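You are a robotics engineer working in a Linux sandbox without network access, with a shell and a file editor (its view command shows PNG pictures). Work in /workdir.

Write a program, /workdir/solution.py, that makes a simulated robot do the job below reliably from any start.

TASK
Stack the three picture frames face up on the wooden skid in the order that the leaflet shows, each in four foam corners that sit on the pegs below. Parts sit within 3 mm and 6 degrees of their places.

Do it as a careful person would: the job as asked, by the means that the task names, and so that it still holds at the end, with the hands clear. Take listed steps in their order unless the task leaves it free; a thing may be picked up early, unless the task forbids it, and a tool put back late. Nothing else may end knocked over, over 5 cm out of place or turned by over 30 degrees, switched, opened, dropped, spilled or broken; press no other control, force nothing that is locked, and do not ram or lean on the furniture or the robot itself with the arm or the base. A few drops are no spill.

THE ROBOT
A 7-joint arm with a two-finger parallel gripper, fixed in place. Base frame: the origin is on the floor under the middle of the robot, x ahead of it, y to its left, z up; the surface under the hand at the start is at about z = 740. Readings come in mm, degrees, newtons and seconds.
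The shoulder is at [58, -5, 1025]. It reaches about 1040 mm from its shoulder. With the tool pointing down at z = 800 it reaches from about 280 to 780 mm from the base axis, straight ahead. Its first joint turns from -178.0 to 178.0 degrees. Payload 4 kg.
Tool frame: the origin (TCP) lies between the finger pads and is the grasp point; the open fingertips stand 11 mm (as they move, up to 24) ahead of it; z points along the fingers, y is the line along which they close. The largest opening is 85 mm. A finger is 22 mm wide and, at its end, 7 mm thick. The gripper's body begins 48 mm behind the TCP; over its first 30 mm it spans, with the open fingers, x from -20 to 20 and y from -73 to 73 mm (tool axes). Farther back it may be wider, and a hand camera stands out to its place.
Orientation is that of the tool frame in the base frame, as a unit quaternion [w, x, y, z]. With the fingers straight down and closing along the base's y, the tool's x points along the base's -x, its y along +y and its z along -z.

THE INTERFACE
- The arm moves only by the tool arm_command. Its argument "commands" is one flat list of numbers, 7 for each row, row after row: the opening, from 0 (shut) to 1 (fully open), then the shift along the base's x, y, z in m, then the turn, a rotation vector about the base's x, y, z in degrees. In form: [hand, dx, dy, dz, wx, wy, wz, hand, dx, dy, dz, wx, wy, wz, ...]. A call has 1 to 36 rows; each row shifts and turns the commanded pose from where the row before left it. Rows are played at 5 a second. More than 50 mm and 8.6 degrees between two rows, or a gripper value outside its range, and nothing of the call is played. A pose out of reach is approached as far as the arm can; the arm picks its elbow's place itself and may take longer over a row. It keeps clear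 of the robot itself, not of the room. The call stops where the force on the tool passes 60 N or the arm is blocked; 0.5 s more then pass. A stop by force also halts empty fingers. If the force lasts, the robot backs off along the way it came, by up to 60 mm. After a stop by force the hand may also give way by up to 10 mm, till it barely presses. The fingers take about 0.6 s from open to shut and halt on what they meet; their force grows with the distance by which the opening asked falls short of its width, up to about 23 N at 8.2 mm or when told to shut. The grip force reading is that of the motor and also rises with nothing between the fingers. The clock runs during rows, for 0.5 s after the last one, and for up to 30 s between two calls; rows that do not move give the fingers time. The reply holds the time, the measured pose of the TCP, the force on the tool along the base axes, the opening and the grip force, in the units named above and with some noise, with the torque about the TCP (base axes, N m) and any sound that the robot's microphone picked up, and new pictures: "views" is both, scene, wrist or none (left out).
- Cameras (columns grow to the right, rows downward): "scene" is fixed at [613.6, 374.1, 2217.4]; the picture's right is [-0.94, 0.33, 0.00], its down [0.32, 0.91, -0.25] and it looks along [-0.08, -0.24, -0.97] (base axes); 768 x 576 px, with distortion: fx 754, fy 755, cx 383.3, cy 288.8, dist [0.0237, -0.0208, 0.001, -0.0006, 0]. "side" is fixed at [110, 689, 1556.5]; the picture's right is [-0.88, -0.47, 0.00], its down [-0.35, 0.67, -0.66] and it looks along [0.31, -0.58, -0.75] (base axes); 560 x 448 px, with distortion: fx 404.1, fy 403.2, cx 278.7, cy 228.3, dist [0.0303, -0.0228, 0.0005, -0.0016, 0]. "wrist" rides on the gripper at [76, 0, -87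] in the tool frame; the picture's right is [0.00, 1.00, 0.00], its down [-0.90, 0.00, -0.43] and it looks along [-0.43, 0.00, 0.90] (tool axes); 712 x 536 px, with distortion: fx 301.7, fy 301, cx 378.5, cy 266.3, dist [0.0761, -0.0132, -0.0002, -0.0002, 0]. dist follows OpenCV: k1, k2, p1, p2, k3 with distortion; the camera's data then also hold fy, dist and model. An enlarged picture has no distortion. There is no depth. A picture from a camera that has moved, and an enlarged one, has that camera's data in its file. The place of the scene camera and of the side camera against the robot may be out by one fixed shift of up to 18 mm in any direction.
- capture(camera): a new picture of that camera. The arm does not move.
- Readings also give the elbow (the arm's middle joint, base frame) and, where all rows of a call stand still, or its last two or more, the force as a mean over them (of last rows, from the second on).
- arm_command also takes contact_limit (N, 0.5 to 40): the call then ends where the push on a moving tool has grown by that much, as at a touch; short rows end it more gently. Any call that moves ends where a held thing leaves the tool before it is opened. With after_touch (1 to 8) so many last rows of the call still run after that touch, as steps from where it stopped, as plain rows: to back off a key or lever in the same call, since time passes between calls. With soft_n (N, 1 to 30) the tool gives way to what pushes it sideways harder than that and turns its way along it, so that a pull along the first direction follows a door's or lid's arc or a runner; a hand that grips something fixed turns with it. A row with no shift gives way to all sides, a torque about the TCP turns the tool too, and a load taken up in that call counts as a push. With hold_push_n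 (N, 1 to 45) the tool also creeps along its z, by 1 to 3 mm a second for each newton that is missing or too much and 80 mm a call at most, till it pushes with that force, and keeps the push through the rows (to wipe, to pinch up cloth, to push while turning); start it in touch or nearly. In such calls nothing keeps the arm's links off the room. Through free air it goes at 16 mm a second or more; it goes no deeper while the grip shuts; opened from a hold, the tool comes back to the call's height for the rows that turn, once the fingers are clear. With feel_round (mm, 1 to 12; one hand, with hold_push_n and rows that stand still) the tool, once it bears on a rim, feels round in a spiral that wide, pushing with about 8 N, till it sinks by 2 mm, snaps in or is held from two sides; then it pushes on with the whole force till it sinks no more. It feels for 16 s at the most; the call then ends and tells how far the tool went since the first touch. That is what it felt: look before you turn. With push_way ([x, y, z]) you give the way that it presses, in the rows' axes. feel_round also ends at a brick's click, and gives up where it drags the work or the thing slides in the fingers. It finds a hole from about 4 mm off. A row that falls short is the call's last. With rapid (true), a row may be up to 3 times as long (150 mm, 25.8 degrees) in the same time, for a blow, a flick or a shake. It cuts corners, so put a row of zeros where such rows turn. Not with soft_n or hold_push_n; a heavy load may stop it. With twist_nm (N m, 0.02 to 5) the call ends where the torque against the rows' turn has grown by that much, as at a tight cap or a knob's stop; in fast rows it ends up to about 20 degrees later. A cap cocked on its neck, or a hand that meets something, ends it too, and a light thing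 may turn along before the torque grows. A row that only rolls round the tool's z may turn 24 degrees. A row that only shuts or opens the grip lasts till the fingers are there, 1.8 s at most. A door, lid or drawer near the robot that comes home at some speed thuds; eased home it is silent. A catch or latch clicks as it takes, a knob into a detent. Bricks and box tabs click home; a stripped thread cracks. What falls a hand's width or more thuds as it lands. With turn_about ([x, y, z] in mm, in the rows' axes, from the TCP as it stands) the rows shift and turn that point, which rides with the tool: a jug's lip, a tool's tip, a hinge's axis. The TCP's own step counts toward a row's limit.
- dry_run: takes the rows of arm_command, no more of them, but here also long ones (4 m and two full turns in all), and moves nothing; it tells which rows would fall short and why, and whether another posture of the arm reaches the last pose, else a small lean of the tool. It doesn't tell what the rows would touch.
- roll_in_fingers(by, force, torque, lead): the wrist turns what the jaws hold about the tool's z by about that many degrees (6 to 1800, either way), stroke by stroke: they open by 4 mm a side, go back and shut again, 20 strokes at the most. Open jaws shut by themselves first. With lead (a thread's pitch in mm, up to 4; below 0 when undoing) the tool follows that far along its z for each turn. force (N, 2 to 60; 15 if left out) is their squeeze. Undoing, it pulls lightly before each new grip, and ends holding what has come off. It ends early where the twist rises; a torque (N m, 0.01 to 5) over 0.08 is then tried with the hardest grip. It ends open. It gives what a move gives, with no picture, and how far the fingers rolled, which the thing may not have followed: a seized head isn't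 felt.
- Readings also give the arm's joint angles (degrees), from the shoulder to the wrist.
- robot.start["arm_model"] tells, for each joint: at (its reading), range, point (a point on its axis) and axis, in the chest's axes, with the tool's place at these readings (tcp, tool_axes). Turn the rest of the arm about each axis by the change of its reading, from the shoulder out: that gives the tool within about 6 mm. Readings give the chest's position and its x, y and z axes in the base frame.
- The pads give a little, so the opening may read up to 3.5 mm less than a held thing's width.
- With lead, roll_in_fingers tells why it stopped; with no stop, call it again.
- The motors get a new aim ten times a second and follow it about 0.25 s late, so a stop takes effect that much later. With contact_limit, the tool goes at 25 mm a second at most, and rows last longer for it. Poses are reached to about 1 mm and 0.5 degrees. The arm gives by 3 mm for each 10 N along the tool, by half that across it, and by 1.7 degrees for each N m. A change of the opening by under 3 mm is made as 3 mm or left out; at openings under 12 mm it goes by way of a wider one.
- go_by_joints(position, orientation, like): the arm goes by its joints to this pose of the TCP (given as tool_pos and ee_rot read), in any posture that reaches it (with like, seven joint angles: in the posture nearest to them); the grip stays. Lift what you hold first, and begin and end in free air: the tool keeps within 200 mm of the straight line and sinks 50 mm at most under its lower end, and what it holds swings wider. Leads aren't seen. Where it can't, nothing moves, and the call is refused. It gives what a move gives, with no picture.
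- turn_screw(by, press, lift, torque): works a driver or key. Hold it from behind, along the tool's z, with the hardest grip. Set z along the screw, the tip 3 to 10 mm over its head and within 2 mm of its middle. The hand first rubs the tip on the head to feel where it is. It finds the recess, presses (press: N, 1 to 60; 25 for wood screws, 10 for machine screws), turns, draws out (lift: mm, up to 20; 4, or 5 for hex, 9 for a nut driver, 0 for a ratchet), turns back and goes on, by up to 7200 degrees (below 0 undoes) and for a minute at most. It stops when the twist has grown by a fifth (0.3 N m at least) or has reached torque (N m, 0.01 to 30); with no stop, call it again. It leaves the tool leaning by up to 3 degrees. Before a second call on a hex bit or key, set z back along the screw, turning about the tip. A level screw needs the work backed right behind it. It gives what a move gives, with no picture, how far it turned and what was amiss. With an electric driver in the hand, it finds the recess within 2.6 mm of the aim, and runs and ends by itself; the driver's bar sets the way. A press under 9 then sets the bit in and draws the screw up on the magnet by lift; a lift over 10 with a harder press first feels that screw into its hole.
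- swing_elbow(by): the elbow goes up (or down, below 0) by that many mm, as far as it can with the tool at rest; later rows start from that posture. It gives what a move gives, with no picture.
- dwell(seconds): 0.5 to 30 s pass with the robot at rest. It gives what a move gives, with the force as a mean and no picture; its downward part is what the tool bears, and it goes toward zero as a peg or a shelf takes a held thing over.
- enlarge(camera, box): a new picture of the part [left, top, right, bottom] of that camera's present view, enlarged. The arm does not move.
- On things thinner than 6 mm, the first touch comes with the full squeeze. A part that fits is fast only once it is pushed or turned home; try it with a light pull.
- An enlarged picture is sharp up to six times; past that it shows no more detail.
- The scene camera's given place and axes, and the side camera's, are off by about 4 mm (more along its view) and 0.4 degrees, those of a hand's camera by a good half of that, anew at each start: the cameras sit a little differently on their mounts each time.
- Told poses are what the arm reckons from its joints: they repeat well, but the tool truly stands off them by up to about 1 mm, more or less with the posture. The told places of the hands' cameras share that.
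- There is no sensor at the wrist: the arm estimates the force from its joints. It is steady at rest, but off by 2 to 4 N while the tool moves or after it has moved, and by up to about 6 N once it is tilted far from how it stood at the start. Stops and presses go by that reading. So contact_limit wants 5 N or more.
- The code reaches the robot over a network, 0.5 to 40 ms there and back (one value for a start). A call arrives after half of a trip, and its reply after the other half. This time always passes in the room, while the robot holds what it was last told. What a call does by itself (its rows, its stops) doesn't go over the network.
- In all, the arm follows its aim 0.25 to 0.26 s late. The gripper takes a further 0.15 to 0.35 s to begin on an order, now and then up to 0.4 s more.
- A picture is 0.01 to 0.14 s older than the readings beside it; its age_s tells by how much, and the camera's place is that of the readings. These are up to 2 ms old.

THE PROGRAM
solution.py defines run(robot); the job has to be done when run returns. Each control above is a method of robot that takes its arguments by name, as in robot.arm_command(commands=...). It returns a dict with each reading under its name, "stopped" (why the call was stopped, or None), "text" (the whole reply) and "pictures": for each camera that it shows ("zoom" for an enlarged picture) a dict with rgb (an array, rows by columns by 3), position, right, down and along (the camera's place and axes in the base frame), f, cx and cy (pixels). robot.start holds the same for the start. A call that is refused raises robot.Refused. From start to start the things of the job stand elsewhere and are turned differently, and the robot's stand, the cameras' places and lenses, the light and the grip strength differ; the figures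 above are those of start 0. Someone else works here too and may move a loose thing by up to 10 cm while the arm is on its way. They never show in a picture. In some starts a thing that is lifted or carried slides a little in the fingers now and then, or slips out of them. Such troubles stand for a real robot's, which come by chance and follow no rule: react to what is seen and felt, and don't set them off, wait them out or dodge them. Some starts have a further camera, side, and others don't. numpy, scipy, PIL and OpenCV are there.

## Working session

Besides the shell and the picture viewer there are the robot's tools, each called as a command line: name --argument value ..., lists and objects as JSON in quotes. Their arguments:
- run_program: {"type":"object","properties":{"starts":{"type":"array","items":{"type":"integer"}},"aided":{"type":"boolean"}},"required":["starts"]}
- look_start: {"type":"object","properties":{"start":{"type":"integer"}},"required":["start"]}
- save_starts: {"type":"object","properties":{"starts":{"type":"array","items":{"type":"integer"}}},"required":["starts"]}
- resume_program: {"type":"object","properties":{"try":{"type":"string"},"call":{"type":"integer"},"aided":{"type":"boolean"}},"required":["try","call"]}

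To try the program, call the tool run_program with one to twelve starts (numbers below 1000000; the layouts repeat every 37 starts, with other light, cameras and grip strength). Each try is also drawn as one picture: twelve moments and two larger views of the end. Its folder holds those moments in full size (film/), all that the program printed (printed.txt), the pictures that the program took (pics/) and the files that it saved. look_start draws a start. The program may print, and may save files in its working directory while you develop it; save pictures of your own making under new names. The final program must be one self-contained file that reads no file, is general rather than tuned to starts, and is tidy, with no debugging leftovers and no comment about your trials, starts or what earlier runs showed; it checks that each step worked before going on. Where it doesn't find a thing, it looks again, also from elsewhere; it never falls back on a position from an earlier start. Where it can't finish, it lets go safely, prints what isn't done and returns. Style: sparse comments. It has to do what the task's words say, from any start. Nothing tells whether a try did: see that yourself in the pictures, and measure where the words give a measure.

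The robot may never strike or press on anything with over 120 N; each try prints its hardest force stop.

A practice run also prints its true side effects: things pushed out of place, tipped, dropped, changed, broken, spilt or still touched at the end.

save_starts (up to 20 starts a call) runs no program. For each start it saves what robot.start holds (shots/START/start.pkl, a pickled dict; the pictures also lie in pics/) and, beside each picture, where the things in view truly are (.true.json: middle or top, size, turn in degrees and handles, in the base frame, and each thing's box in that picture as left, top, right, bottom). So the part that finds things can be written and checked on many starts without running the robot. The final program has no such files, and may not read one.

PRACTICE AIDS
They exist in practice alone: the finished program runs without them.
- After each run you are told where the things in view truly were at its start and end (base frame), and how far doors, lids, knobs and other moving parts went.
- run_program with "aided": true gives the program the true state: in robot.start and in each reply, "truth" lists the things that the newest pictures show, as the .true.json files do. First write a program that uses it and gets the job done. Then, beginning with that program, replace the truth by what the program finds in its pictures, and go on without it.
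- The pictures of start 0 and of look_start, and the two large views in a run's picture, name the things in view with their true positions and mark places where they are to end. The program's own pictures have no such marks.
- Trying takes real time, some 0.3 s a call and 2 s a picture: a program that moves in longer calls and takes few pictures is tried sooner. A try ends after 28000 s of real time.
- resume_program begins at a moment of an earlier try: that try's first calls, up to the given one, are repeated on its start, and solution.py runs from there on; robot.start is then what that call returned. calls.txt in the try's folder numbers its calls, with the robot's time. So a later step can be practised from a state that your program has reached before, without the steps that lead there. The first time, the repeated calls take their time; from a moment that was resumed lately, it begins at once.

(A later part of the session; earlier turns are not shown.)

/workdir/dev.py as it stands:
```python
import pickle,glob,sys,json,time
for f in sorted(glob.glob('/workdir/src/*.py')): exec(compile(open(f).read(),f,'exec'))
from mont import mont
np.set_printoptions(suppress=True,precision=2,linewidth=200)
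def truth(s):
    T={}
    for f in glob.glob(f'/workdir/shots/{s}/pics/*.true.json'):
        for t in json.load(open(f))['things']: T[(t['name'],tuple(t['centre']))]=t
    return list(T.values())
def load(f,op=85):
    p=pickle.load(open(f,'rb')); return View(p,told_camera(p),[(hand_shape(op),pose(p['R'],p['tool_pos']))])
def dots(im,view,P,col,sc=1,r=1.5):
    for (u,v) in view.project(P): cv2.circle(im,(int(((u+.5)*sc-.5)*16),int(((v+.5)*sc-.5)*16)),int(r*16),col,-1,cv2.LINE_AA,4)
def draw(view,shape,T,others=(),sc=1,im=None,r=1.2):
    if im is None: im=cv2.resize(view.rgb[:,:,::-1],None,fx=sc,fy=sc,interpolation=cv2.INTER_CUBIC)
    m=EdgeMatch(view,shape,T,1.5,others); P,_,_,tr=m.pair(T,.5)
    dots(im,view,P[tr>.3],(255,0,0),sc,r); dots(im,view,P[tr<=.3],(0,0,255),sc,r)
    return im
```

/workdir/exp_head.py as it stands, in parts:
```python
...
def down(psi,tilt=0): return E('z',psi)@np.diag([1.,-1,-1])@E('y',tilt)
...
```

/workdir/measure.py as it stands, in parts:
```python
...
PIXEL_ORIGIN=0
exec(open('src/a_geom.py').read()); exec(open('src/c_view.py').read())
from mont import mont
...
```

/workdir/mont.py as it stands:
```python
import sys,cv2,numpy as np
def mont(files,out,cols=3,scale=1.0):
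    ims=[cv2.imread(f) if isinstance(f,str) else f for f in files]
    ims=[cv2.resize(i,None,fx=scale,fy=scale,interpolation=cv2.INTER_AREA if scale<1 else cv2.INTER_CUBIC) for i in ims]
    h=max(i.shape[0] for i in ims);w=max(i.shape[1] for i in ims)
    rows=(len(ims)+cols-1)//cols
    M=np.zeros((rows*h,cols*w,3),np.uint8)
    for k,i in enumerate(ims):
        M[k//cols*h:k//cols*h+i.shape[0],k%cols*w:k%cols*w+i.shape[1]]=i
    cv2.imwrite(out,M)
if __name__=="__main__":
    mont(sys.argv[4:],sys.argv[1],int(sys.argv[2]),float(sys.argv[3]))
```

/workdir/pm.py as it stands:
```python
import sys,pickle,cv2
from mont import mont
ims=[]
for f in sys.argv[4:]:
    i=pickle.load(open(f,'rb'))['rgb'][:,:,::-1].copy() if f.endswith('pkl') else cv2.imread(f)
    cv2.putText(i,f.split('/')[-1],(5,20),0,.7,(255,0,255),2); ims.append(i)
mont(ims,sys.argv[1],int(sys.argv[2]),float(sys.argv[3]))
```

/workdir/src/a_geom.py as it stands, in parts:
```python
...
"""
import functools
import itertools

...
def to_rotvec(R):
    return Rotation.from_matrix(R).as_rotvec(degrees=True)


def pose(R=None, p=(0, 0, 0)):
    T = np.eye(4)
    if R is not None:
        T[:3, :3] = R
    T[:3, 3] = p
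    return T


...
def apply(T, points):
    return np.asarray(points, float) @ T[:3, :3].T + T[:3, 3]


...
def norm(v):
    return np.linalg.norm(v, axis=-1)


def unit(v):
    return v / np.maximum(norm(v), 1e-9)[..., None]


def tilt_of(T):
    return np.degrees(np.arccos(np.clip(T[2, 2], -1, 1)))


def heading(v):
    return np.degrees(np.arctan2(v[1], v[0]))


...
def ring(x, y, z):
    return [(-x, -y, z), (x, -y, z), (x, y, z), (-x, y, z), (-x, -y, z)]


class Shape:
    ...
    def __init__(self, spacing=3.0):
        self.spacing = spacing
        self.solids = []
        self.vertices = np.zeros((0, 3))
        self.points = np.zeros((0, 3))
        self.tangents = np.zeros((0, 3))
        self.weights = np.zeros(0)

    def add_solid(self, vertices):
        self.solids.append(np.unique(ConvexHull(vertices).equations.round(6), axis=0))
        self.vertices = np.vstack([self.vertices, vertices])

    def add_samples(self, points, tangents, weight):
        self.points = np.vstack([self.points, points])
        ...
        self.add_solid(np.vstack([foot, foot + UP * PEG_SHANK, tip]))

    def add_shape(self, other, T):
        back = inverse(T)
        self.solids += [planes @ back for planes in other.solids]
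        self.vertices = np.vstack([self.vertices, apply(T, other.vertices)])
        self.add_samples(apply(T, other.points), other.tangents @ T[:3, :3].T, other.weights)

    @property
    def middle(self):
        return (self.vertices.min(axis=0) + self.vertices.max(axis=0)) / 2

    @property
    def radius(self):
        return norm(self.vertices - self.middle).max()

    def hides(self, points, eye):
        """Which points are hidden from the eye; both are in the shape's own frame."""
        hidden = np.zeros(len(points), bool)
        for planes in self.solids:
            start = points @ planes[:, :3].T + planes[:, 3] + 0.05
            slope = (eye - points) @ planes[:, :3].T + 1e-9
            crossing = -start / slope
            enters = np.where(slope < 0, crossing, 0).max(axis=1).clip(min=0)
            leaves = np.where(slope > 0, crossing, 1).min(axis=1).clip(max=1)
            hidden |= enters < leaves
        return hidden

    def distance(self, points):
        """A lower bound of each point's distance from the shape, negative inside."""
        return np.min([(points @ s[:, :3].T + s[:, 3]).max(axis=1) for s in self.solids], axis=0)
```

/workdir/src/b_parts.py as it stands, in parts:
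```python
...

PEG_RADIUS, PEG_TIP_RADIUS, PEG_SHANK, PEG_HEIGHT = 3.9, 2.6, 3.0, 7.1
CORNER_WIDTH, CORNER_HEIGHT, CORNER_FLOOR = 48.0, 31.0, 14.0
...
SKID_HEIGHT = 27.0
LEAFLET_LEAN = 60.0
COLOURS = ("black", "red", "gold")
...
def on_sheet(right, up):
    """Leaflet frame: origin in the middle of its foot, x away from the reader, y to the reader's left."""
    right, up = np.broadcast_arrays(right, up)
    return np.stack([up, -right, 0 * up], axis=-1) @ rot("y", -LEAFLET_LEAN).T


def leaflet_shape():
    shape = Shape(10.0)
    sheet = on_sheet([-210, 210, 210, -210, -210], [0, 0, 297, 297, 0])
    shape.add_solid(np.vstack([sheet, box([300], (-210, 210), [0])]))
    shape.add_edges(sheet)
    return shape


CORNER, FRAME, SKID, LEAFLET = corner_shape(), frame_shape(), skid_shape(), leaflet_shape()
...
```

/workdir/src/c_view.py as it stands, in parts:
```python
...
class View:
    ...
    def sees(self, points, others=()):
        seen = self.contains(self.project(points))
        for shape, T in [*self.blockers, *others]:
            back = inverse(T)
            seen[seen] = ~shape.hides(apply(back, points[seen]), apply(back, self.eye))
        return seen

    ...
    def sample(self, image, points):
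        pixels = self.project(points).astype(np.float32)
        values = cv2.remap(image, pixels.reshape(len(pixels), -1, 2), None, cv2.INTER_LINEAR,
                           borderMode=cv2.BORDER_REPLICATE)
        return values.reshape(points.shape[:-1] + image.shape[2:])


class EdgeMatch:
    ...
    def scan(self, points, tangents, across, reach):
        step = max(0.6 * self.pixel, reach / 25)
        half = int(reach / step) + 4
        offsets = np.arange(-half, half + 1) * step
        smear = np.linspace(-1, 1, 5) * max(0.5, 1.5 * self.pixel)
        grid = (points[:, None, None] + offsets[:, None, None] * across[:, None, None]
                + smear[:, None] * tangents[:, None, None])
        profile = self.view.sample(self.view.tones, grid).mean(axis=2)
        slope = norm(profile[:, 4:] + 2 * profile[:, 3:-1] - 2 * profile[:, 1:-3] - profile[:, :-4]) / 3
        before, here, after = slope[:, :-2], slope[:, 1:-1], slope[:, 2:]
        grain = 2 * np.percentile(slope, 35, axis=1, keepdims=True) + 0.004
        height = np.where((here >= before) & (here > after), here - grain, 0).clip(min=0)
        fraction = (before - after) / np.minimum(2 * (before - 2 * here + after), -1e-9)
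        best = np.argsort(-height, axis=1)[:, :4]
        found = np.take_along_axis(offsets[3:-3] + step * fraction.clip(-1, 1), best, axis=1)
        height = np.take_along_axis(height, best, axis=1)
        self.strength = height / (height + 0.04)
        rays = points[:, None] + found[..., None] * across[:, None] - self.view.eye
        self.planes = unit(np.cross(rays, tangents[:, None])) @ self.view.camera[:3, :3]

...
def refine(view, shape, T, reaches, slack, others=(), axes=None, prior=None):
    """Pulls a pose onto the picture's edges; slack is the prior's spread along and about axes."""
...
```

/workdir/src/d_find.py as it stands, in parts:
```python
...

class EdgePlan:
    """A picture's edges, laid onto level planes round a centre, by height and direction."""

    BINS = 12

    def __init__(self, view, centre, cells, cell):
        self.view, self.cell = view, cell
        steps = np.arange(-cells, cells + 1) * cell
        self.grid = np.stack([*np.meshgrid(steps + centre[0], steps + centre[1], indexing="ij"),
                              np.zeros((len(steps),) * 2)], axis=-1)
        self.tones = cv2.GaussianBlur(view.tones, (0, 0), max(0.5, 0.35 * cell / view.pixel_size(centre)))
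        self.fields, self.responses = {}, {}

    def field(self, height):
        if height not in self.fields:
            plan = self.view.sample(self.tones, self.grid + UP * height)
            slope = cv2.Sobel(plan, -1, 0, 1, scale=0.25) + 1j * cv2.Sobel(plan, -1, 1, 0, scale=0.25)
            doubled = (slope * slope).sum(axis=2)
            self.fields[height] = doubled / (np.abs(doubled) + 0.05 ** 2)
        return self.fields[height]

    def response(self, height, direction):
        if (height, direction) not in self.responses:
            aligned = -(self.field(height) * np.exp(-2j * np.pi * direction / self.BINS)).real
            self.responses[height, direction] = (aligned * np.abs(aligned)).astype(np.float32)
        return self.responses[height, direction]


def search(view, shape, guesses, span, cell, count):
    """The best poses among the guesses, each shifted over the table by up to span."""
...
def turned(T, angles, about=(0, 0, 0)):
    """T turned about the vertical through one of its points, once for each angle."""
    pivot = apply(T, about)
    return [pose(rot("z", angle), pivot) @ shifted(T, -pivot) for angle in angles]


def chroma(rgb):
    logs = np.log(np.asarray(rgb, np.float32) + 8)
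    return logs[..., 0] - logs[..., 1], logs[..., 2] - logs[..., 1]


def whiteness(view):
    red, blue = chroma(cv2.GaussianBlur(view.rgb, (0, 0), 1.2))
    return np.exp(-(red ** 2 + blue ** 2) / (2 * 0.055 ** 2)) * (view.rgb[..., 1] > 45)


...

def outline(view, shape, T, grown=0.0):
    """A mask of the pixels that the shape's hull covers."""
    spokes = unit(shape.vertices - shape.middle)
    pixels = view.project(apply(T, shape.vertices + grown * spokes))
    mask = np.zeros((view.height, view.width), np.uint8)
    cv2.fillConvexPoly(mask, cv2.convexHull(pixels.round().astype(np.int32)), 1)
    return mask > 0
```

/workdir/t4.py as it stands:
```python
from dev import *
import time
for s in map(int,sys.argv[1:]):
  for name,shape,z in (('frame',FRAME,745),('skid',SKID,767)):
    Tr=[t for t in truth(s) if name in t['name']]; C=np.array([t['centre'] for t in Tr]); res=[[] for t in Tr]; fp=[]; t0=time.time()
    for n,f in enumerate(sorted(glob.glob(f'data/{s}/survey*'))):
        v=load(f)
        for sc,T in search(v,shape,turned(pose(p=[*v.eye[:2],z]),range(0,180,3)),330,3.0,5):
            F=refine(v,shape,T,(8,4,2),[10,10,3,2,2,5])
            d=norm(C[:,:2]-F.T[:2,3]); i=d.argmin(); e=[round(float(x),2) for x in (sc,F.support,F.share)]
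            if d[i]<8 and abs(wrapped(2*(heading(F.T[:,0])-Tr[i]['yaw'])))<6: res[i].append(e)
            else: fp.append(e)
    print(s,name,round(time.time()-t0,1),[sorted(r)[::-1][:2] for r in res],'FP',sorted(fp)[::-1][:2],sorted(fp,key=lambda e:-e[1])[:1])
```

```bash
cd /workdir; python3 - <<'EOF'
import re
p='src/c_view.py'; s=open(p).read()
s=s.replace("""        half = int(reach / step) + 4
""","""        half = max(int(reach / step) + 4, 16)
""")
s=s.replace("""        grain = 2 * np.percentile(slope, 35, axis=1, keepdims=True) + 0.004
        height = np.where((here >= before) & (here > after), here - grain, 0).clip(min=0)
""","""        grain = 2 * np.percentile(slope, 30, axis=1, keepdims=True) + 0.004
        peaks = (here >= before) & (here > after) & (np.abs(offsets[3:-3]) <= reach + step)
        height = np.where(peaks, here - grain, 0).clip(min=0)
""")
open(p,'w').write(s)
p='src/d_find.py'; s=open(p).read()
a=s.index('def whiteness'); b=s.index('def outline')
s=s[:a]+'''def pale_spots(view, centre, span, height):
    """Places of pale patches as wide as a corner, the clearest first."""
    cell = 4.0
    grid = level_grid(centre, int(span / cell), cell) + UP * height
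    pale = view.sample(np.log(view.rgb.min(axis=2).astype(np.float32) + 20), grid)
    contrast = cv2.GaussianBlur(pale, (0, 0), 13 / cell) - cv2.GaussianBlur(pale, (0, 0), 26 / cell)
    peaks = (contrast >= cv2.dilate(contrast, np.ones((9, 9)))) & (contrast > 0.06)
    spots = grid[peaks][np.argsort(-contrast[peaks])]
    return spots[view.sees(spots)]


'''+s[b:]
s=s.replace('''        steps = np.arange(-cells, cells + 1) * cell
        self.grid = np.stack([*np.meshgrid(steps + centre[0], steps + centre[1], indexing="ij"),
                              np.zeros((len(steps),) * 2)], axis=-1)
''','''        self.grid = level_grid(centre, cells, cell)
''').replace('''class EdgePlan:''','''def level_grid(centre, cells, cell):
    steps = np.arange(-cells, cells + 1) * cell
    x, y = np.meshgrid(steps + centre[0], steps + centre[1], indexing="ij")
    return np.stack([x, y, 0 * x], axis=-1)


class EdgePlan:''')
open(p,'w').write(s)
EOF
cat > t5.py <<'EOF'
from dev import *
import time
ims=[]
for s in (0,1,2,3,4,5,7,8,9,11):
    v=load(f'data/{s}/leaflet_05.pkl'); t0=time.time()
    a=heading(v.camera[:3,2]); c=np.array([60,0,740])+rot('z',a)@[700,0,0]
    r=search(v,LEAFLET,turned(pose(rot('z',a),c),sorted(np.arange(-45,46,2.5),key=abs)),220,6.0,4)
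    fits=[refine(v,LEAFLET,T,(16,8,4,2),[20,20,3,.5,1.5,5],axes=T[:3,:3]) for sc,T in r]
    print(s,round(time.time()-t0,1),[(round(float(sc),2),round(F.support,2),round(float(F.share),2)) for (sc,T),F in zip(r,fits)],fits[0].T[:3,3],heading(fits[0].T[:,0]))
    ims.append(draw(v,LEAFLET,fits[0].T,r=2))
mont(ims,'v/a.png',4,.6)
EOF
python3 t5.py;  python3 t4.py 3 7
```

```text
0 0.2 [(0.54, 0.64, 0.87), (0.39, 0.4, 0.87), (0.31, 0.23, 0.89), (0.28, 0.22, 0.88)] [691.27  56.62 742.27] 3.809466416074979
1 0.2 [(0.74, 0.63, 1.0), (0.49, 0.68, 1.0), (0.39, 0.28, 1.0), (0.36, 0.41, 1.0)] [598.39 527.59 739.7 ] 50.93135727546093
2 0.2 [(0.49, 0.64, 0.85), (0.35, 0.31, 0.85), (0.31, 0.23, 0.88), (0.29, 0.23, 0.49)] [664.45 -19.84 743.17] 0.41573593828414224
3 0.2 [(0.77, 0.58, 0.97), (0.4, 0.57, 0.97), (0.36, 0.53, 0.96), (0.34, 0.33, 0.97)] [610.99 441.16 738.81] 35.82705680433856
4 0.2 [(0.63, 0.63, 0.94), (0.46, 0.63, 0.94), (0.42, 0.43, 0.94), (0.31, 0.41, 0.95)] [733.08  71.12 740.74] 9.4676520461124
5 0.2 [(0.71, 0.62, 1.0), (0.47, 0.61, 1.0), (0.42, 0.62, 1.0), (0.33, 0.4, 1.0)] [458.34 571.27 741.24] 42.86485118004384
7 0.2 [(0.66, 0.61, 1.0), (0.45, 0.61, 1.0), (0.42, 0.32, 1.0), (0.39, 0.36, 1.0)] [458.05 648.97 741.4 ] 39.282353377570466
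8 0.2 [(0.71, 0.6, 1.0), (0.43, 0.6, 1.0), (0.41, 0.57, 1.0), (0.34, 0.39, 1.0)] [551.94 546.15 740.82] 45.67732266469251
9 0.2 [(0.62, 0.59, 0.96), (0.45, 0.59, 0.96), (0.45, 0.59, 0.96), (0.32, 0.39, 1.0)] [550.04 489.61 742.24] 43.54334511930642
11 0.2 [(0.61, 0.62, 0.79), (0.4, 0.3, 0.8), (0.33, 0.34, 1.0), (0.32, 0.42, 0.93)] [668.14 149.18 738.39] 1.0263657284116028
3 frame 3.6 [[[0.87, 0.61, 0.87], [0.83, 0.53, 0.84]], [[0.86, 0.5, 0.88], [0.66, 0.49, 0.7]], [[0.81, 0.62, 0.85], [0.58, 0.65, 0.45]]] FP [[0.45, 0.2, 0.86], [0.44, 0.22, 0.87]] [[0.4, 0.25, 0.9]]
3 skid 2.2 [[[0.71, 0.71, 0.96], [0.58, 0.75, 0.76]]] FP [[0.42, 0.39, 0.93], [0.4, 0.28, 0.96]] [[0.35, 0.48, 0.71]]
7 frame 3.5 [[[0.88, 0.59, 0.88], [0.84, 0.51, 0.9]], [[0.82, 0.56, 0.8], [0.5, 0.52, 0.49]], [[0.88, 0.65, 0.9], [0.63, 0.59, 0.69]]] FP [[0.63, 0.26, 0.4], [0.42, 0.22, 0.8]] [[0.63, 0.26, 0.4]]
7 skid 2.2 [[[0.68, 0.77, 0.9], [0.68, 0.74, 0.96]]] FP [[0.43, 0.43, 0.96], [0.43, 0.41, 0.96]] [[0.31, 0.43, 0.65]]
```

View /workdir/v/a.png

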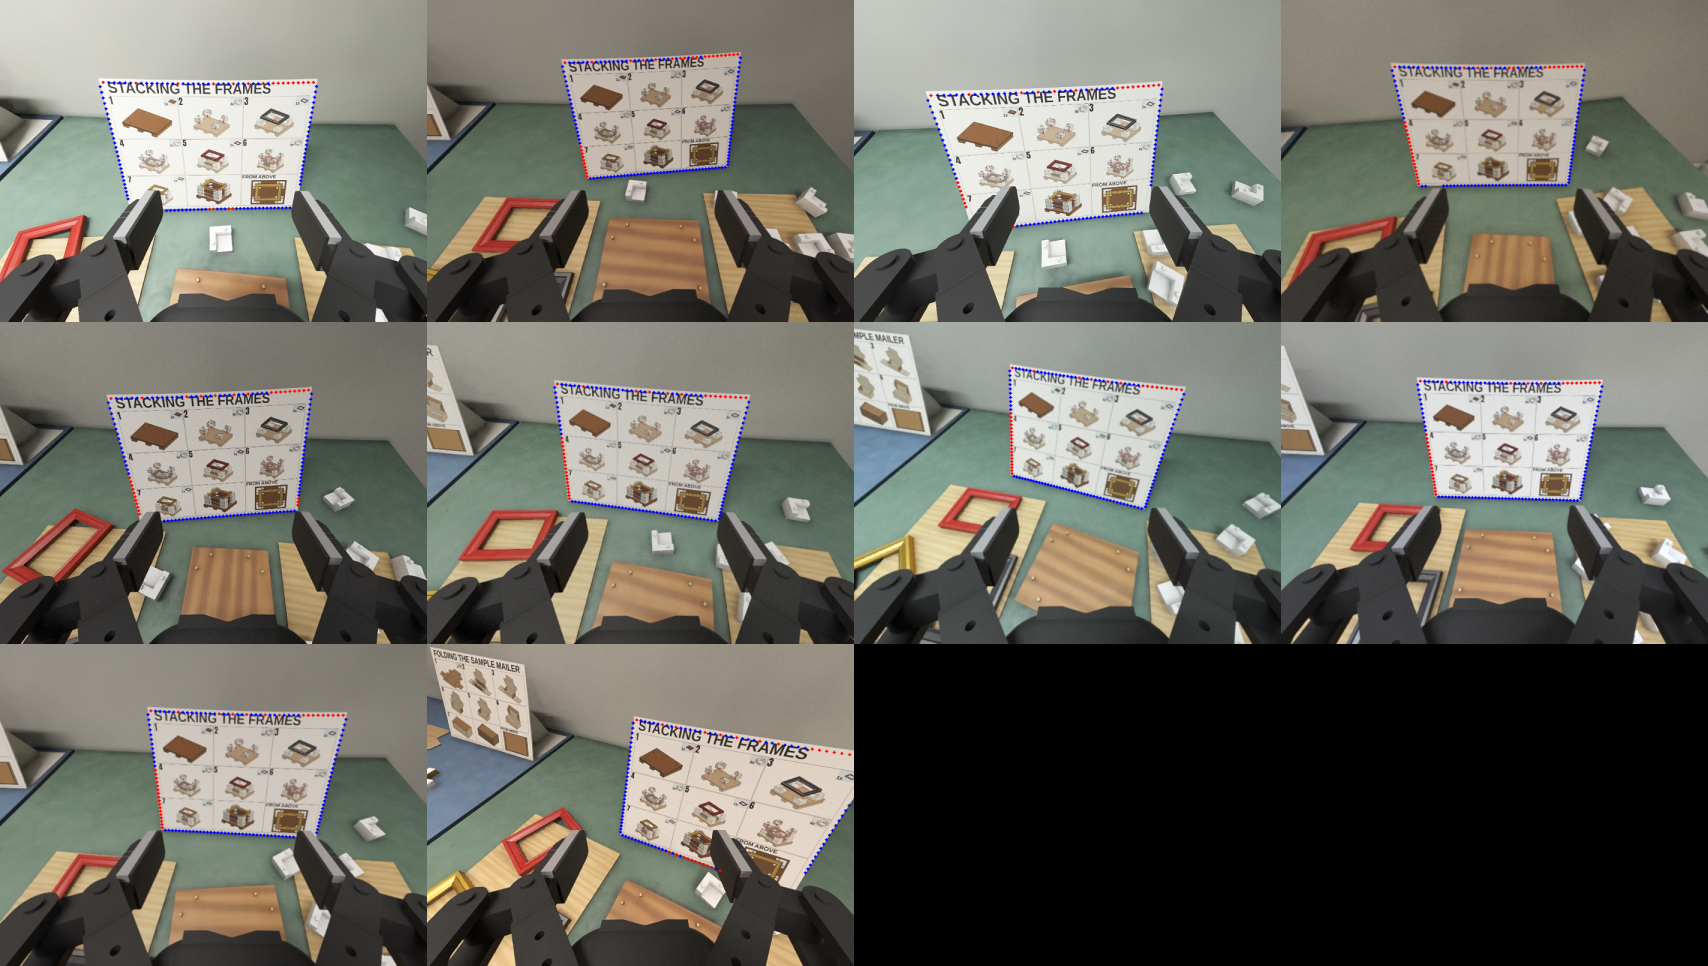

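```bash
cd /workdir; cat > t5.py <<'EOF'
from dev import *
import time
ims=[]
for s in (0,1,3,5,7,9):
    v=load(f'data/{s}/leaflet_05.pkl'); t0=time.time()
    a=heading(v.camera[:3,2]); c=np.array([60,0,740])+rot('z',a)@[700,0,0]
    r=search(v,LEAFLET,turned(pose(rot('z',a),c),sorted(np.arange(-45,46,2.5),key=abs)),220,6.0,1)
    T=refine(v,LEAFLET,r[0][1],(16,8,4,2),[20,20,3,.5,1.5,5],axes=r[0][1][:3,:3]).T
    print(to_rotvec(rot('z',-heading(T[:,0]))@T[:3,:3]),T[2,3])
    R,U=np.meshgrid(np.arange(-230,230,.75),np.arange(320,-20,-.75))
    im=v.sample(v.rgb,apply(T,on_sheet(R,U)))[:,:,::-1].copy()
    f=lambda r,u:(int((r+230)/.75),int((320-u)/.75))
    cv2.rectangle(im,f(-210,0),f(210,297),(255,0,0),1)
    for c in ((190,263),(56,175),(-79,87)): cv2.rectangle(im,f(c[0]-9,c[1]-7),f(c[0]+9,c[1]+7),(255,0,255),1)
    ims.append(im)
mont(ims,'v/a.png',3,1)
EOF
python3 t5.py; ls runs/002_start0 runs/003_start0 pics | head -120 | tr '\n' ' '
```

```text
[ 0.46 -0.43  0.  ] 742.2709465059761
[-0.45 -1.11 -0.  ] 739.7041429650834
[-0.34 -1.2  -0.  ] 738.8107330118725
[-0.23 -1.55 -0.  ] 741.2388169866504
[-0.17 -1.62 -0.  ] 741.396734682559
[-0.23 -1.4  -0.  ] 742.239972599318
pics:  runs/002_start0: calls.txt film.png printed.txt solution.py  runs/003_start0: black_24.pkl black_25.pkl black_26.pkl calls.txt corner_00.pkl corner_01.pkl corner_02.pkl corner_03.pkl corner_04.pkl fheld_34.pkl fheld_35.pkl film.png gold_27.pkl gold_28.pkl gold_29.pkl hand_14.pkl hand_15.pkl held_06.pkl held_07.pkl held_10.pkl held_11.pkl held_16.pkl pre_05.pkl pre_09.pkl pre_33.pkl printed.txt red_30.pkl red_31.pkl red_32.pkl side_08.pkl side_36.pkl skid_17.pkl skid_18.pkl skid_19.pkl skid_20.pkl skid_21.pkl skid_22.pkl skid_23.pkl solution.py under_12.pkl under_13.pkl 
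```

View /workdir/v/a.png

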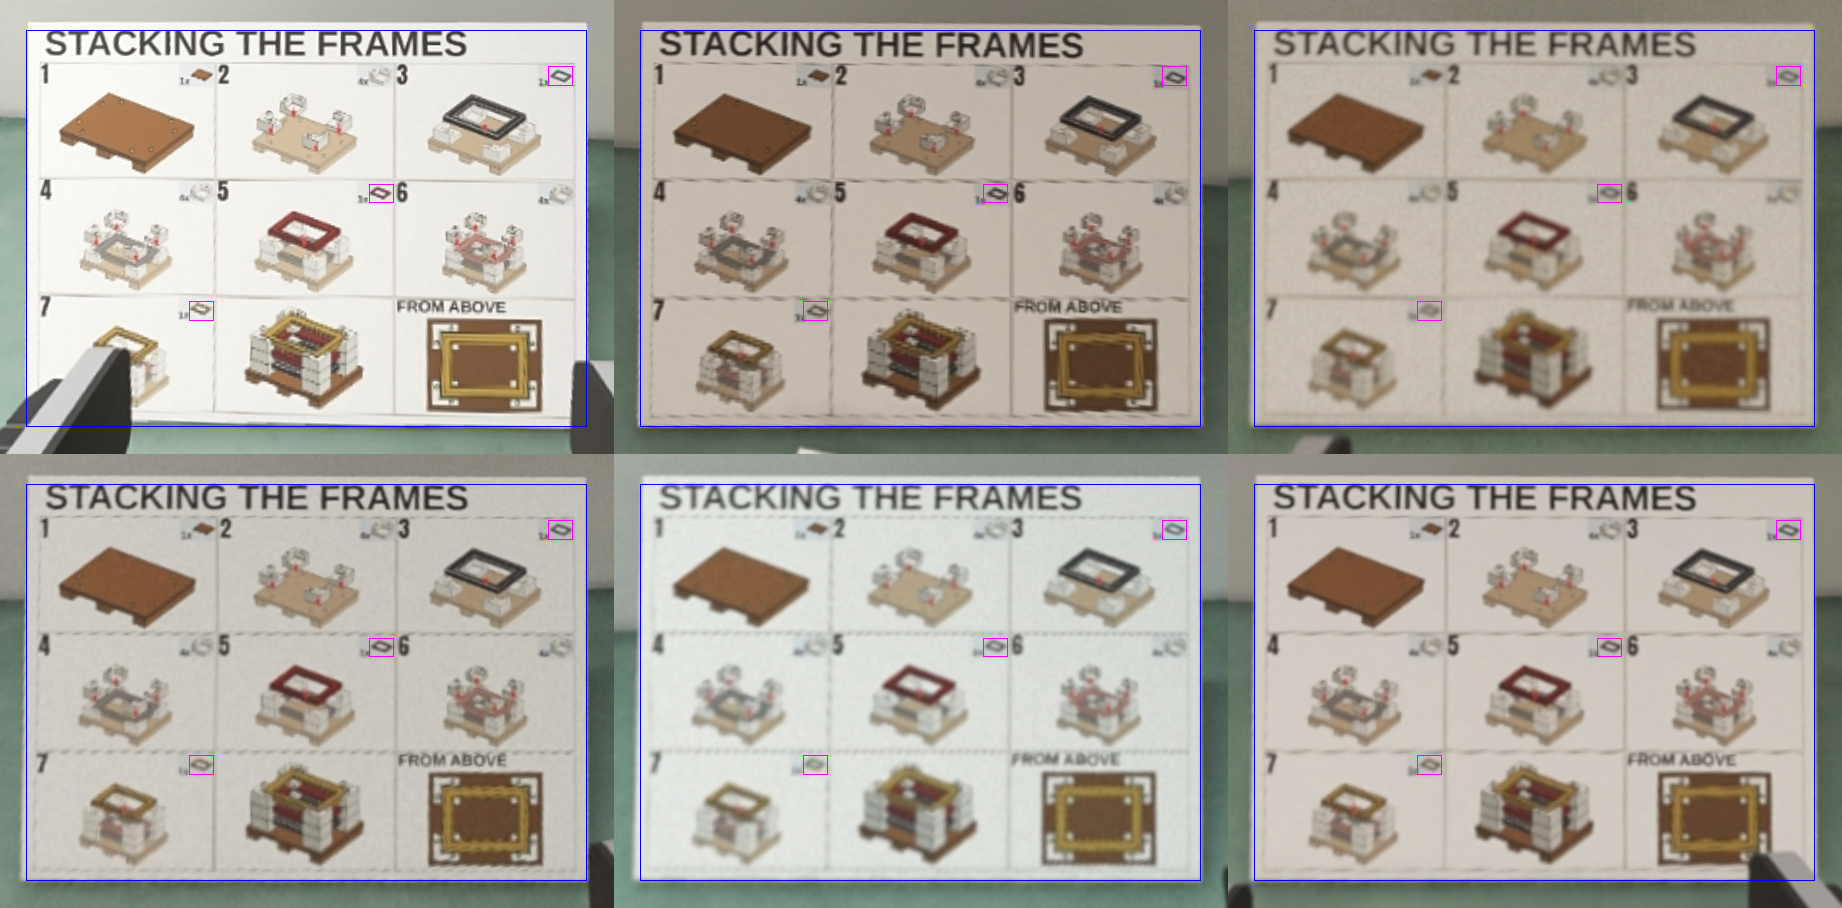

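```bash
cd /workdir; python3 - <<'EOF'
p='src/b_parts.py'; s=open(p).read()
s=s.replace("LEAFLET_LEAN = 60.0","LEAFLET_LEAN = 62.0").replace("on_sheet([-210, 210, 210, -210, -210], [0, 0, 297, 297, 0])","on_sheet([-212, 212, 212, -212, -212], [0, 0, 303, 303, 0])").replace("box([300], (-210, 210), [0])","box([300], (-212, 212), [0])")
open(p,'w').write(s)
EOF
cat > t5.py <<'EOF'
from dev import *
import time
ims=[]
for s in (0,1,2,3,4,5,7,8,9,11):
    v=load(f'data/{s}/leaflet_05.pkl'); t0=time.time()
    a=heading(v.camera[:3,2]); c=np.array([60,0,740])+rot('z',a)@[700,0,0]
    r=search(v,LEAFLET,turned(pose(rot('z',a),c),sorted(np.arange(-45,46,2.5),key=abs)),220,6.0,3)
    F=refine(v,LEAFLET,r[0][1],(16,8,4,2),[20,20,3,.5,1.0,5],axes=r[0][1][:3,:3]); T=F.T
    out=[]
    R,U=np.meshgrid(np.arange(-230,230,.75),np.arange(320,-20,-.75))
    im=v.sample(v.rgb,apply(T,on_sheet(R,U)))[:,:,::-1].copy()
    f=lambda r,u:(int((r+230)/.75),int((320-u)/.75))
    cv2.rectangle(im,f(-212,0),f(212,303),(255,0,0),1)
    for c in ((134,244),(0,156),(-136,69)):
        cv2.rectangle(im,f(c[0]-36,c[1]-12),f(c[0]+36,c[1]+12),(255,0,255),1)
        P=apply(T,on_sheet(*np.mgrid[c[0]-36:c[0]+36,c[1]-12:c[1]+12])).reshape(-1,3); P=P[v.sees(P)]
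        px=v.sample(v.rgb,P).astype(float); o=np.argsort(px.min(axis=1)); ink=px[o[:len(o)//10]].mean(axis=0); paper=px[o[-len(o)//4:]].mean(axis=0)
        out.append(np.array(chroma(ink*220/paper)))
    print(s,[round(float(x[0]),2) for x in r],round(F.support,2),to_rotvec(rot('z',-heading(T[:,0]))@T[:3,:3]),round(T[2,3],1),*out)
    ims.append(im)
mont(ims,'v/a.png',4,.7)
EOF
python3 t5.py; cat > t4.py <<'EOF'
from dev import *
S={c:[] for c in COLOURS}
P0=np.vstack([np.linspace(a,b,20) for ins,z in ((4,16),(11,13.3),(15,12.3),(19,11.3)) for ch in [ring(80-ins,60-ins,z)] for a,b in zip(ch,ch[1:])])
for s in range(12):
    Tr=[t for t in truth(s) if 'frame' in t['name']]
    for n,f in enumerate(sorted(glob.glob(f'data/{s}/survey*'))):
        v=load(f)
        for t in Tr:
            T=pose(rot('z',t['yaw']),np.array(t['centre'])-[0,0,8])
            F=refine(v,FRAME,T,(8,4,2),[10,10,3,2,2,5])
            if F.share<.6: continue
            P=apply(F.T,P0); P=P[v.sees(P)]; px=v.sample(v.rgb,P); a,b=chroma(px)
            S[t['name'].split()[0]].append([*np.percentile(a,[50,75]),*np.percentile(b,[50,25,10]),np.median(px[:,1]),np.percentile(px[:,1],20)])
for c in S: print(c,len(S[c])); print(np.percentile(S[c],[0,10,50,90,100],axis=0))
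EOF
python3 t4.py
```

```text
0 [0.72, 0.42, 0.37] 0.85 [ 0.01  1.73 -0.  ] 741.7 [ 0.03 -0.02] [ 0.54 -0.04] [ 0.13 -0.31]
1 [0.87, 0.48, 0.47] 0.88 [ 0.1   1.69 -0.  ] 739.9 [ 0.03 -0.01] [ 0.58 -0.05] [ 0.16 -0.34]
2 [0.71, 0.51, 0.42] 0.85 [-0.04  1.87  0.  ] 743.9 [0.01 0.  ] [ 0.54 -0.03] [ 0.   -0.02]
3 [0.89, 0.41, 0.4] 0.83 [-0.08  1.96  0.  ] 740.1 [ 0.02 -0.04] [ 0.45 -0.06] [ 0.14 -0.27]
4 [0.86, 0.48, 0.43] 0.88 [-0.19  1.82  0.  ] 741.8 [ 0.03 -0.01] [ 0.61 -0.04] [ 0.18 -0.39]
5 [0.9, 0.58, 0.43] 0.86 [-0.04  1.68  0.  ] 742.8 [ 0.02 -0.  ] [ 0.59 -0.04] [ 0.15 -0.32]
7 [0.91, 0.4, 0.38] 0.84 [-0.07  1.79  0.  ] 743.8 [-0.02  0.  ] [ 0.44 -0.02] [ 0.09 -0.23]
8 [0.92, 0.49, 0.46] 0.86 [-0.17  1.83  0.  ] 742.5 [0.   0.01] [ 0.5  -0.01] [ 0.13 -0.25]
9 [0.85, 0.53, 0.45] 0.86 [ 0.13  1.79 -0.  ] 743.7 [ 0.03 -0.01] [ 0.57 -0.04] [ 0.15 -0.31]
11 [0.7, 0.37, 0.36] 0.87 [ 0.01  1.52 -0.  ] 738.1 [ 0.03 -0.01] [ 0.6  -0.06] [ 0.17 -0.37]
black 31
[[ -0.03  -0.03  -0.06  -0.09  -0.23  56.    43.  ]
 [ -0.01   0.    -0.03  -0.04  -0.1   61.    48.  ]
 [  0.03   0.04   0.     0.    -0.03  88.    65.  ]
 [  0.06   0.07   0.05   0.03   0.02 115.5   74.  ]
 [  0.07   0.08   0.07   0.06   0.05 136.    79.  ]]
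red 18
[[  0.66   0.85  -0.18  -0.21  -0.28  55.    49.  ]
 [  0.8    0.89  -0.15  -0.18  -0.22  60.    52.1 ]
 [  0.9    0.98  -0.11  -0.14  -0.17  72.    62.2 ]
 [  0.96   1.03  -0.06  -0.1   -0.13  94.95  77.84]
 [  0.97   1.04  -0.04  -0.07  -0.08 102.    86.  ]]
gold 19
[[  0.03   0.08  -0.73  -0.79  -0.94 126.    99.  ]
 [  0.04   0.14  -0.7   -0.78  -0.92 172.2  102.96]
 [  0.11   0.17  -0.64  -0.75  -0.84 189.   145.  ]
 [  0.16   0.23  -0.37  -0.69  -0.77 236.9  160.4 ]
 [  0.2    0.27  -0.24  -0.56  -0.74 244.   182.6 ]]
```

View /workdir/v/a.png

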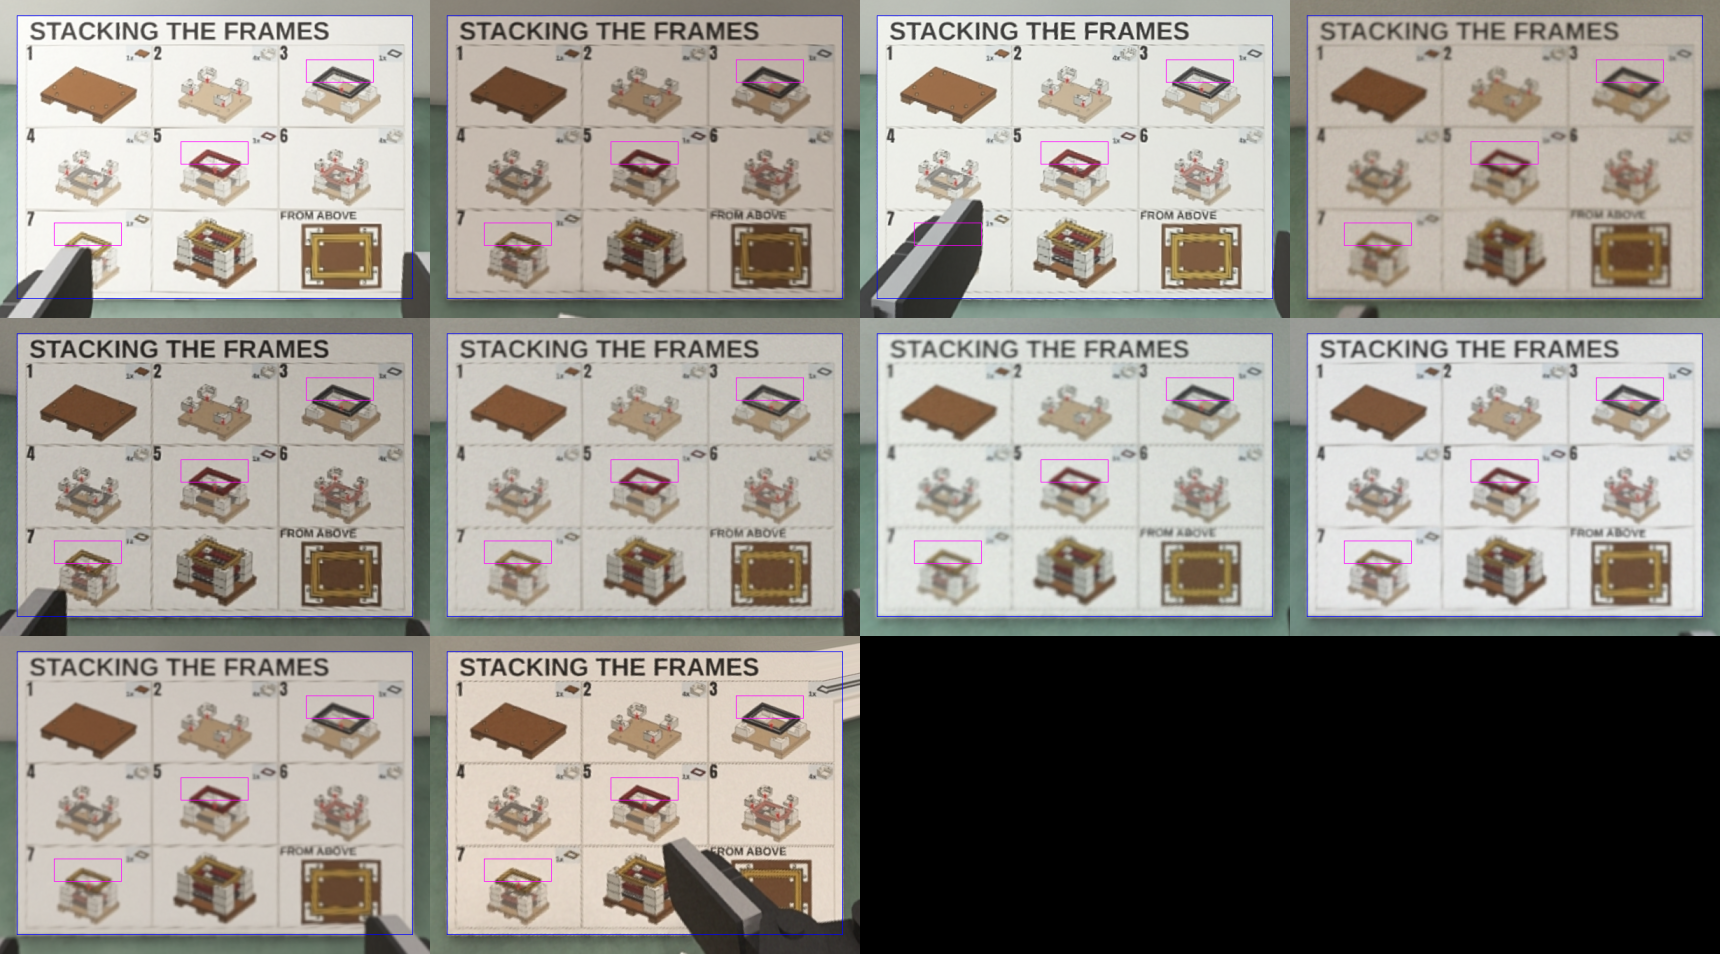

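```bash
cd /workdir; python3 - <<'EOF'
p='src/b_parts.py'; s=open(p).read()
s=s.replace("LEAFLET_LEAN = 62.0","LEAFLET_LEAN = 60.0\nLEAFLET_STEPS = [(134, 244), (0, 156), (-136, 69)]")
s=s.replace("PEG_RADIUS, PEG_TIP_RADIUS","TABLE, BOARD = 740.0, 6.0\nPEG_RADIUS, PEG_TIP_RADIUS",1)
open(p,'w').write(s)

p='src/a_geom.py'; s=open(p).read()
s=s.replace('''        self.solids = []
''','''        self.solids, self.balls = [], []
''')
s=s.replace('''        self.vertices = np.vstack([self.vertices, vertices])

''','''        self.balls.append((vertices.mean(axis=0), norm(vertices - vertices.mean(axis=0)).max()))
        self.vertices = np.vstack([self.vertices, vertices])

''')
s=s.replace('''        self.vertices = np.vstack([self.vertices, apply(T, other.vertices)])
''','''        self.balls += [(apply(T, centre), radius) for centre, radius in other.balls]
        self.vertices = np.vstack([self.vertices, apply(T, other.vertices)])
''')
s=s.replace("    @property\n","    @functools.cached_property\n")
a=s.index("        hidden = np.zeros(len(points), bool)"); b=s.index("    def distance")
s=s[:a]+'''        hidden = np.zeros(len(points), bool)
        rays = unit(points - eye)
        for planes, (centre, radius) in zip(self.solids, self.balls):
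            near = ~hidden & ((rays @ (centre - eye)) ** 2 > norm(centre - eye) ** 2 - radius ** 2)
            if near.any():
                start = points[near] @ planes[:, :3].T + planes[:, 3] + 0.05
                slope = (eye - points[near]) @ planes[:, :3].T + 1e-9
                enters = np.where(slope < 0, -start / slope, 0).max(axis=1).clip(min=0)
                leaves = np.where(slope > 0, -start / slope, 1).min(axis=1).clip(max=1)
                hidden[near] = enters < leaves
        return hidden

'''+s[b:]
s=s.replace('''def heading(v):''','''def lean_of(T):
    """How far a tool leans from pointing straight down."""
    return 180 - tilt_of(T)


def heading(v):''')
s=s.replace("import functools\n","import collections\nimport functools\n")
open(p,'w').write(s)
EOF
python3 -c "
import pickle
for s in range(12):
    st=pickle.load(open(f'shots/{s}/start.pkl','rb')); print(st['chest position'],list(st['pictures']),st['joint angles'],st['opening'])
print(st.keys()); print({k:v for k,v in st['pictures']['wrist'].items() if k!='rgb'})
p=pickle.load(open('runs/003_start0/held_07.pkl','rb')); print({k:v for k,v in p.items() if k!='rgb'},p['rgb'].shape)
"; grep -n "grip\|stopped" runs/003_start0/printed.txt | cut -c1-220 | head -30; python3 pm.py v/a.png 3 .8 runs/003_start0/{pre_05,held_06,held_07,held_10,fheld_34,skid_18}.pkl
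```

```text
[-0.1, -0.1, 1025.0] ['scene', 'wrist', 'side'] [-20.6, 22.1, 21.2, 90.8, -8.4, 68.7, -136.6] 85.1
[-0.2, 0.0, 1024.9] ['scene', 'wrist', 'side'] [63.6, 16.6, -0.2, 85.5, 0.1, 77.9, 116.3] 85.2
[-0.1, -0.0, 1024.7] ['scene', 'wrist', 'side'] [-12.1, 22.0, -49.3, 88.2, 16.9, 77.6, 141.3] 85.1
[-0.1, 0.0, 1024.8] ['scene', 'wrist', 'side'] [11.3, 15.1, 32.4, 87.8, -8.2, 79.5, -158.4] 85.2
[0.1, -0.0, 1024.8] ['scene', 'wrist', 'side'] [22.3, 29.8, 44.8, 82.6, -21.2, 76.1, -156.2] 85.3
[-0.1, 0.1, 1024.8] ['scene', 'wrist', 'side'] [90.4, 20.1, 0.8, 78.9, -0.1, 80.9, 90.4] 85.2
[-0.0, 0.1, 1024.7] ['scene', 'wrist', 'side'] [-29.1, 24.8, -64.4, 89.3, 22.5, 80.3, 142.8] 85.3
[-0.0, -0.1, 1024.8] ['scene', 'wrist', 'side'] [-48.1, 40.5, -93.5, 85.9, 40.7, 95.3, 138.0] 85.3
[-0.1, 0.2, 1024.7] ['scene', 'wrist', 'side'] [43.8, 11.9, -6.4, 94.7, 1.4, 73.5, 129.6] 85.2
[0.0, -0.1, 1024.7] ['scene', 'wrist', 'side'] [76.0, 17.7, 1.0, 78.1, -0.3, 84.1, 105.0] 85.1
[0.1, 0.1, 1024.8] ['scene', 'wrist', 'side'] [74.0, 18.6, -5.0, 80.3, 1.7, 81.2, 100.9] 85.2
[0.1, -0.1, 1024.8] ['scene', 'wrist', 'side'] [-22.0, 26.7, 24.3, 74.1, -10.7, 81.5, -134.2] 85.2
dict_keys(['stopped', 'text', 'clock', 'tool_pos', 'ee_rot', 'contact_force', 'wrist_torque', 'opening', 'grip_force', 'joint angles', 'elbow', 'chest position', 'chest axes', 'pictures', 'arm_model'])
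{'position': array([ 382.1, -295.4, 1128.3]), 'right': array([-5.7e-03,  1.0e+00, -5.0e-04]), 'down': array([0.9023, 0.0053, 0.4311]), 'along': array([ 0.4311,  0.002 , -0.9023]), 'f': 301.7, 'cx': 378.5, 'cy': 266.3, 'fy': 301.0, 'dist': array([ 0.0761, -0.0132, -0.0002, -0.0002,  0.    ]), 'model': 'radial', 'age_s': 0.036}
{'position': array([ 481.7, -435.4,  905.6]), 'right': array([ 0.9815,  0.1914, -0.0018]), 'down': array([ 0.1734, -0.885 ,  0.4321]), 'along': array([ 0.0811, -0.4244, -0.9019]), 'f': 301.7, 'cx': 378.5, 'cy': 266.3, 'fy': 301.0, 'dist': array([ 0.0761, -0.0132, -0.0002, -0.0002,  0.    ]), 'model': 'radial', 'age_s': 0.033, 'tool_pos': array([ 495.2, -509.4,  819.6]), 'R': array([[-0.19139694,  0.98151189, -0.00127139],
       [ 0.98151189,  0.19139494, -0.00154326],
       [-0.00127139, -0.00154326, -0.999998  ]])} (536, 712, 3)
9:grip 23.8 [495.0, -509.5, 761.5] [0.0, 0.636, 0.772, -0.001] F [-1.1, 2.3, 3.4] [-0.98, 2.35, 2.28] op 46.8 22.7 [-29.8, 75.4, 64.8, 50.3, -62.3, 80.9, 175.6] None {}
11:[ 495.2 -509.7  755. ] 28.5 [495.4, -510.1, 761.5] [0.0, 0.636, 0.772, -0.001] F [-0.5, 0.2, 1.0] None op 46.8 23.1 [-30.3, 74.8, 62.7, 50.0, -60.4, 80.1, 174.9] stopped in row 14: the force on the tool changed by as 
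18:grip_force: 23.1
24:stopped in row 14: the force on the tool changed by as much as was asked; the commanded pose now lies on the row's line, as far along as the tool got
25:grip 30.0 [495.5, -510.1, 761.5] [0.0, 0.636, 0.772, -0.001] F [-0.5, 0.2, 1.0] [-0.48, 0.17, 1.1] op 62.4 0.2 [-30.3, 74.8, 62.7, 50.0, -60.4, 80.1, 174.9] None {}
29:grip 37.5 [507.6, -481.9, 778.0] [0.0, 0.637, 0.771, 0.0] F [-0.2, 1.1, 0.9] [-0.27, 1.2, 0.7] op 14.8 23.0 [-26.4, 72.4, 63.1, 54.0, -59.5, 80.1, 174.3] None {}
45:[ 507.2 -481.9  774. ] 71.0 [507.9, -482.2, 778.1] [0.0, 0.637, 0.771, 0.0] F [-1.0, 1.3, 0.9] [-2.39, 2.93, 6.93] op 14.3 23.2 [-49.9, 62.8, -7.2, 52.1, 7.1, 65.5, 144.4] stopped in row 15: the force on the tool chan
46:grip 72.7 [507.9, -482.1, 778.1] [-0.001, 0.637, 0.771, 0.0] F [-1.1, 1.2, 0.5] [-1.0, 1.19, 0.68] op 29.7 0.1 [-49.9, 62.8, -7.2, 52.1, 7.1, 65.5, 144.4] None {}
48:grip 76.8 [507.3, -482.0, 938.9] [0.0, 0.638, 0.77, 0.0] F [-0.9, 2.1, -0.4] [-0.96, 2.09, -0.44] op 85.1 0.1 [-49.7, 55.2, -8.3, 38.3, 6.8, 86.8, 145.3] None {}
67:grip 134.7 [385.1, 196.9, 770.0] [0.0, 1.0, 0.026, -0.004] F [-1.2, 0.3, 2.1] [-0.83, 0.43, 2.32] op 22.1 22.9 [1.7, 45.3, -42.9, 117.5, 51.1, 38.3, -76.2] None {}
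69:[384.6 197.1 766. ] 139.6 [385.1, 197.4, 770.0] [-0.001, 1.0, 0.026, 0.002] F [-1.1, 0.6, 1.9] None op 22.1 22.4 [1.6, 45.2, -43.2, 118.1, 52.5, 37.8, -77.8] stopped in row 15: the force on the tool changed by as much
70:grip 141.3 [385.2, 197.4, 770.0] [-0.001, 1.0, 0.026, 0.003] F [-0.8, 0.5, 1.2] [-0.83, 0.56, 1.27] op 45.1 0.1 [1.6, 45.2, -43.2, 118.1, 52.6, 37.8, -77.8] None {}
73:grip 145.6 [499.8, 199.6, 789.7] [0.001, 1.0, 0.027, -0.002] F [-1.2, 2.0, 0.9] [-1.12, 2.01, 0.94] op 85.1 0.1 [-3.2, 52.2, -46.8, 96.6, 46.4, 52.7, -59.4] None {}
74:touch[500 200 740] 150.1 [499.9, 199.6, 756.4] [-0.001, 1.0, 0.027, -0.001] F [-2.0, 1.6, 3.6] None op 85.1 0.9 [-2.2, 55.2, -44.6, 97.7, 49.6, 49.0, -61.8] stopped in row 20: the force on the tool changed by as much 
76:grip 152.3 [499.4, 199.7, 789.4] [0.001, 1.0, 0.027, 0.003] F [0.2, 1.2, 0.5] [0.17, 1.25, 0.55] op 62.4 0.0 [-3.0, 51.8, -46.4, 97.2, 46.7, 52.0, -59.9] None {}
77:touch[500 200 740] 156.3 [499.8, 199.9, 763.9] [-0.003, 1.0, 0.028, 0.003] F [-2.1, 2.3, 1.4] None op 62.4 0.2 [-2.2, 53.9, -44.2, 98.1, 48.5, 48.5, -60.9] stopped in row 17: the force on the tool changed by as much a
79:grip 158.5 [499.8, 199.6, 789.1] [0.004, 1.0, 0.025, -0.002] F [-1.4, 3.1, -1.7] [-1.35, 3.17, -1.83] op 48.4 0.0 [-2.4, 51.8, -45.6, 96.4, 45.5, 52.5, -59.1] None {}
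80:touch[500 200 740] 161.6 [500.3, 200.2, 767.3] [0.004, 1.0, 0.025, -0.002] F [-0.5, 0.8, -0.6] None op 48.4 0.1 [-1.3, 53.6, -43.6, 97.0, 47.0, 49.9, -60.2] stopped in row 13: the force on the tool changed by as much 
82:grip 163.8 [499.6, 199.6, 789.9] [0.0, 1.0, 0.025, 0.0] F [-0.3, 0.3, -0.2] [-0.3, 0.28, -0.13] op 30.5 0.0 [-2.5, 51.3, -45.2, 96.9, 44.9, 51.6, -58.6] None {}
83:touch[500 200 740] 166.9 [500.1, 200.2, 769.2] [0.0, 1.0, 0.025, -0.001] F [0.0, 1.2, 1.6] None op 30.5 0.0 [-1.5, 53.1, -43.2, 97.4, 46.3, 49.1, -59.5] stopped in row 13: the force on the tool changed by as much as w
85:grip 169.1 [500.0, 199.6, 790.2] [-0.003, 1.0, 0.028, 0.002] F [-0.3, 2.0, -0.7] [-0.25, 2.04, -0.79] op 14.3 0.1 [-2.5, 51.0, -44.6, 97.1, 44.5, 50.9, -57.8] None {}
86:touch[500 200 740] 172.3 [499.9, 199.8, 770.3] [-0.003, 1.0, 0.028, 0.001] F [0.4, 2.5, 1.7] None op 14.3 0.0 [-1.4, 52.6, -42.7, 97.7, 45.8, 48.4, -58.9] stopped in row 13: the force on the tool changed by as much as
88:grip 174.5 [500.0, 199.5, 789.8] [0.002, 1.0, 0.024, -0.001] F [-0.5, 2.2, -1.0] [-0.53, 2.11, -0.95] op 0.0 16.4 [-1.7, 50.8, -43.7, 96.8, 43.7, 51.1, -57.9] None {}
89:touch[500 200 740] 177.5 [499.9, 199.4, 769.9] [0.002, 1.0, 0.024, -0.001] F [-2.0, 1.5, 1.0] None op 0.0 16.1 [-0.7, 52.5, -41.9, 97.3, 45.1, 48.7, -58.8] stopped in row 13: the force on the tool changed by as much a
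```

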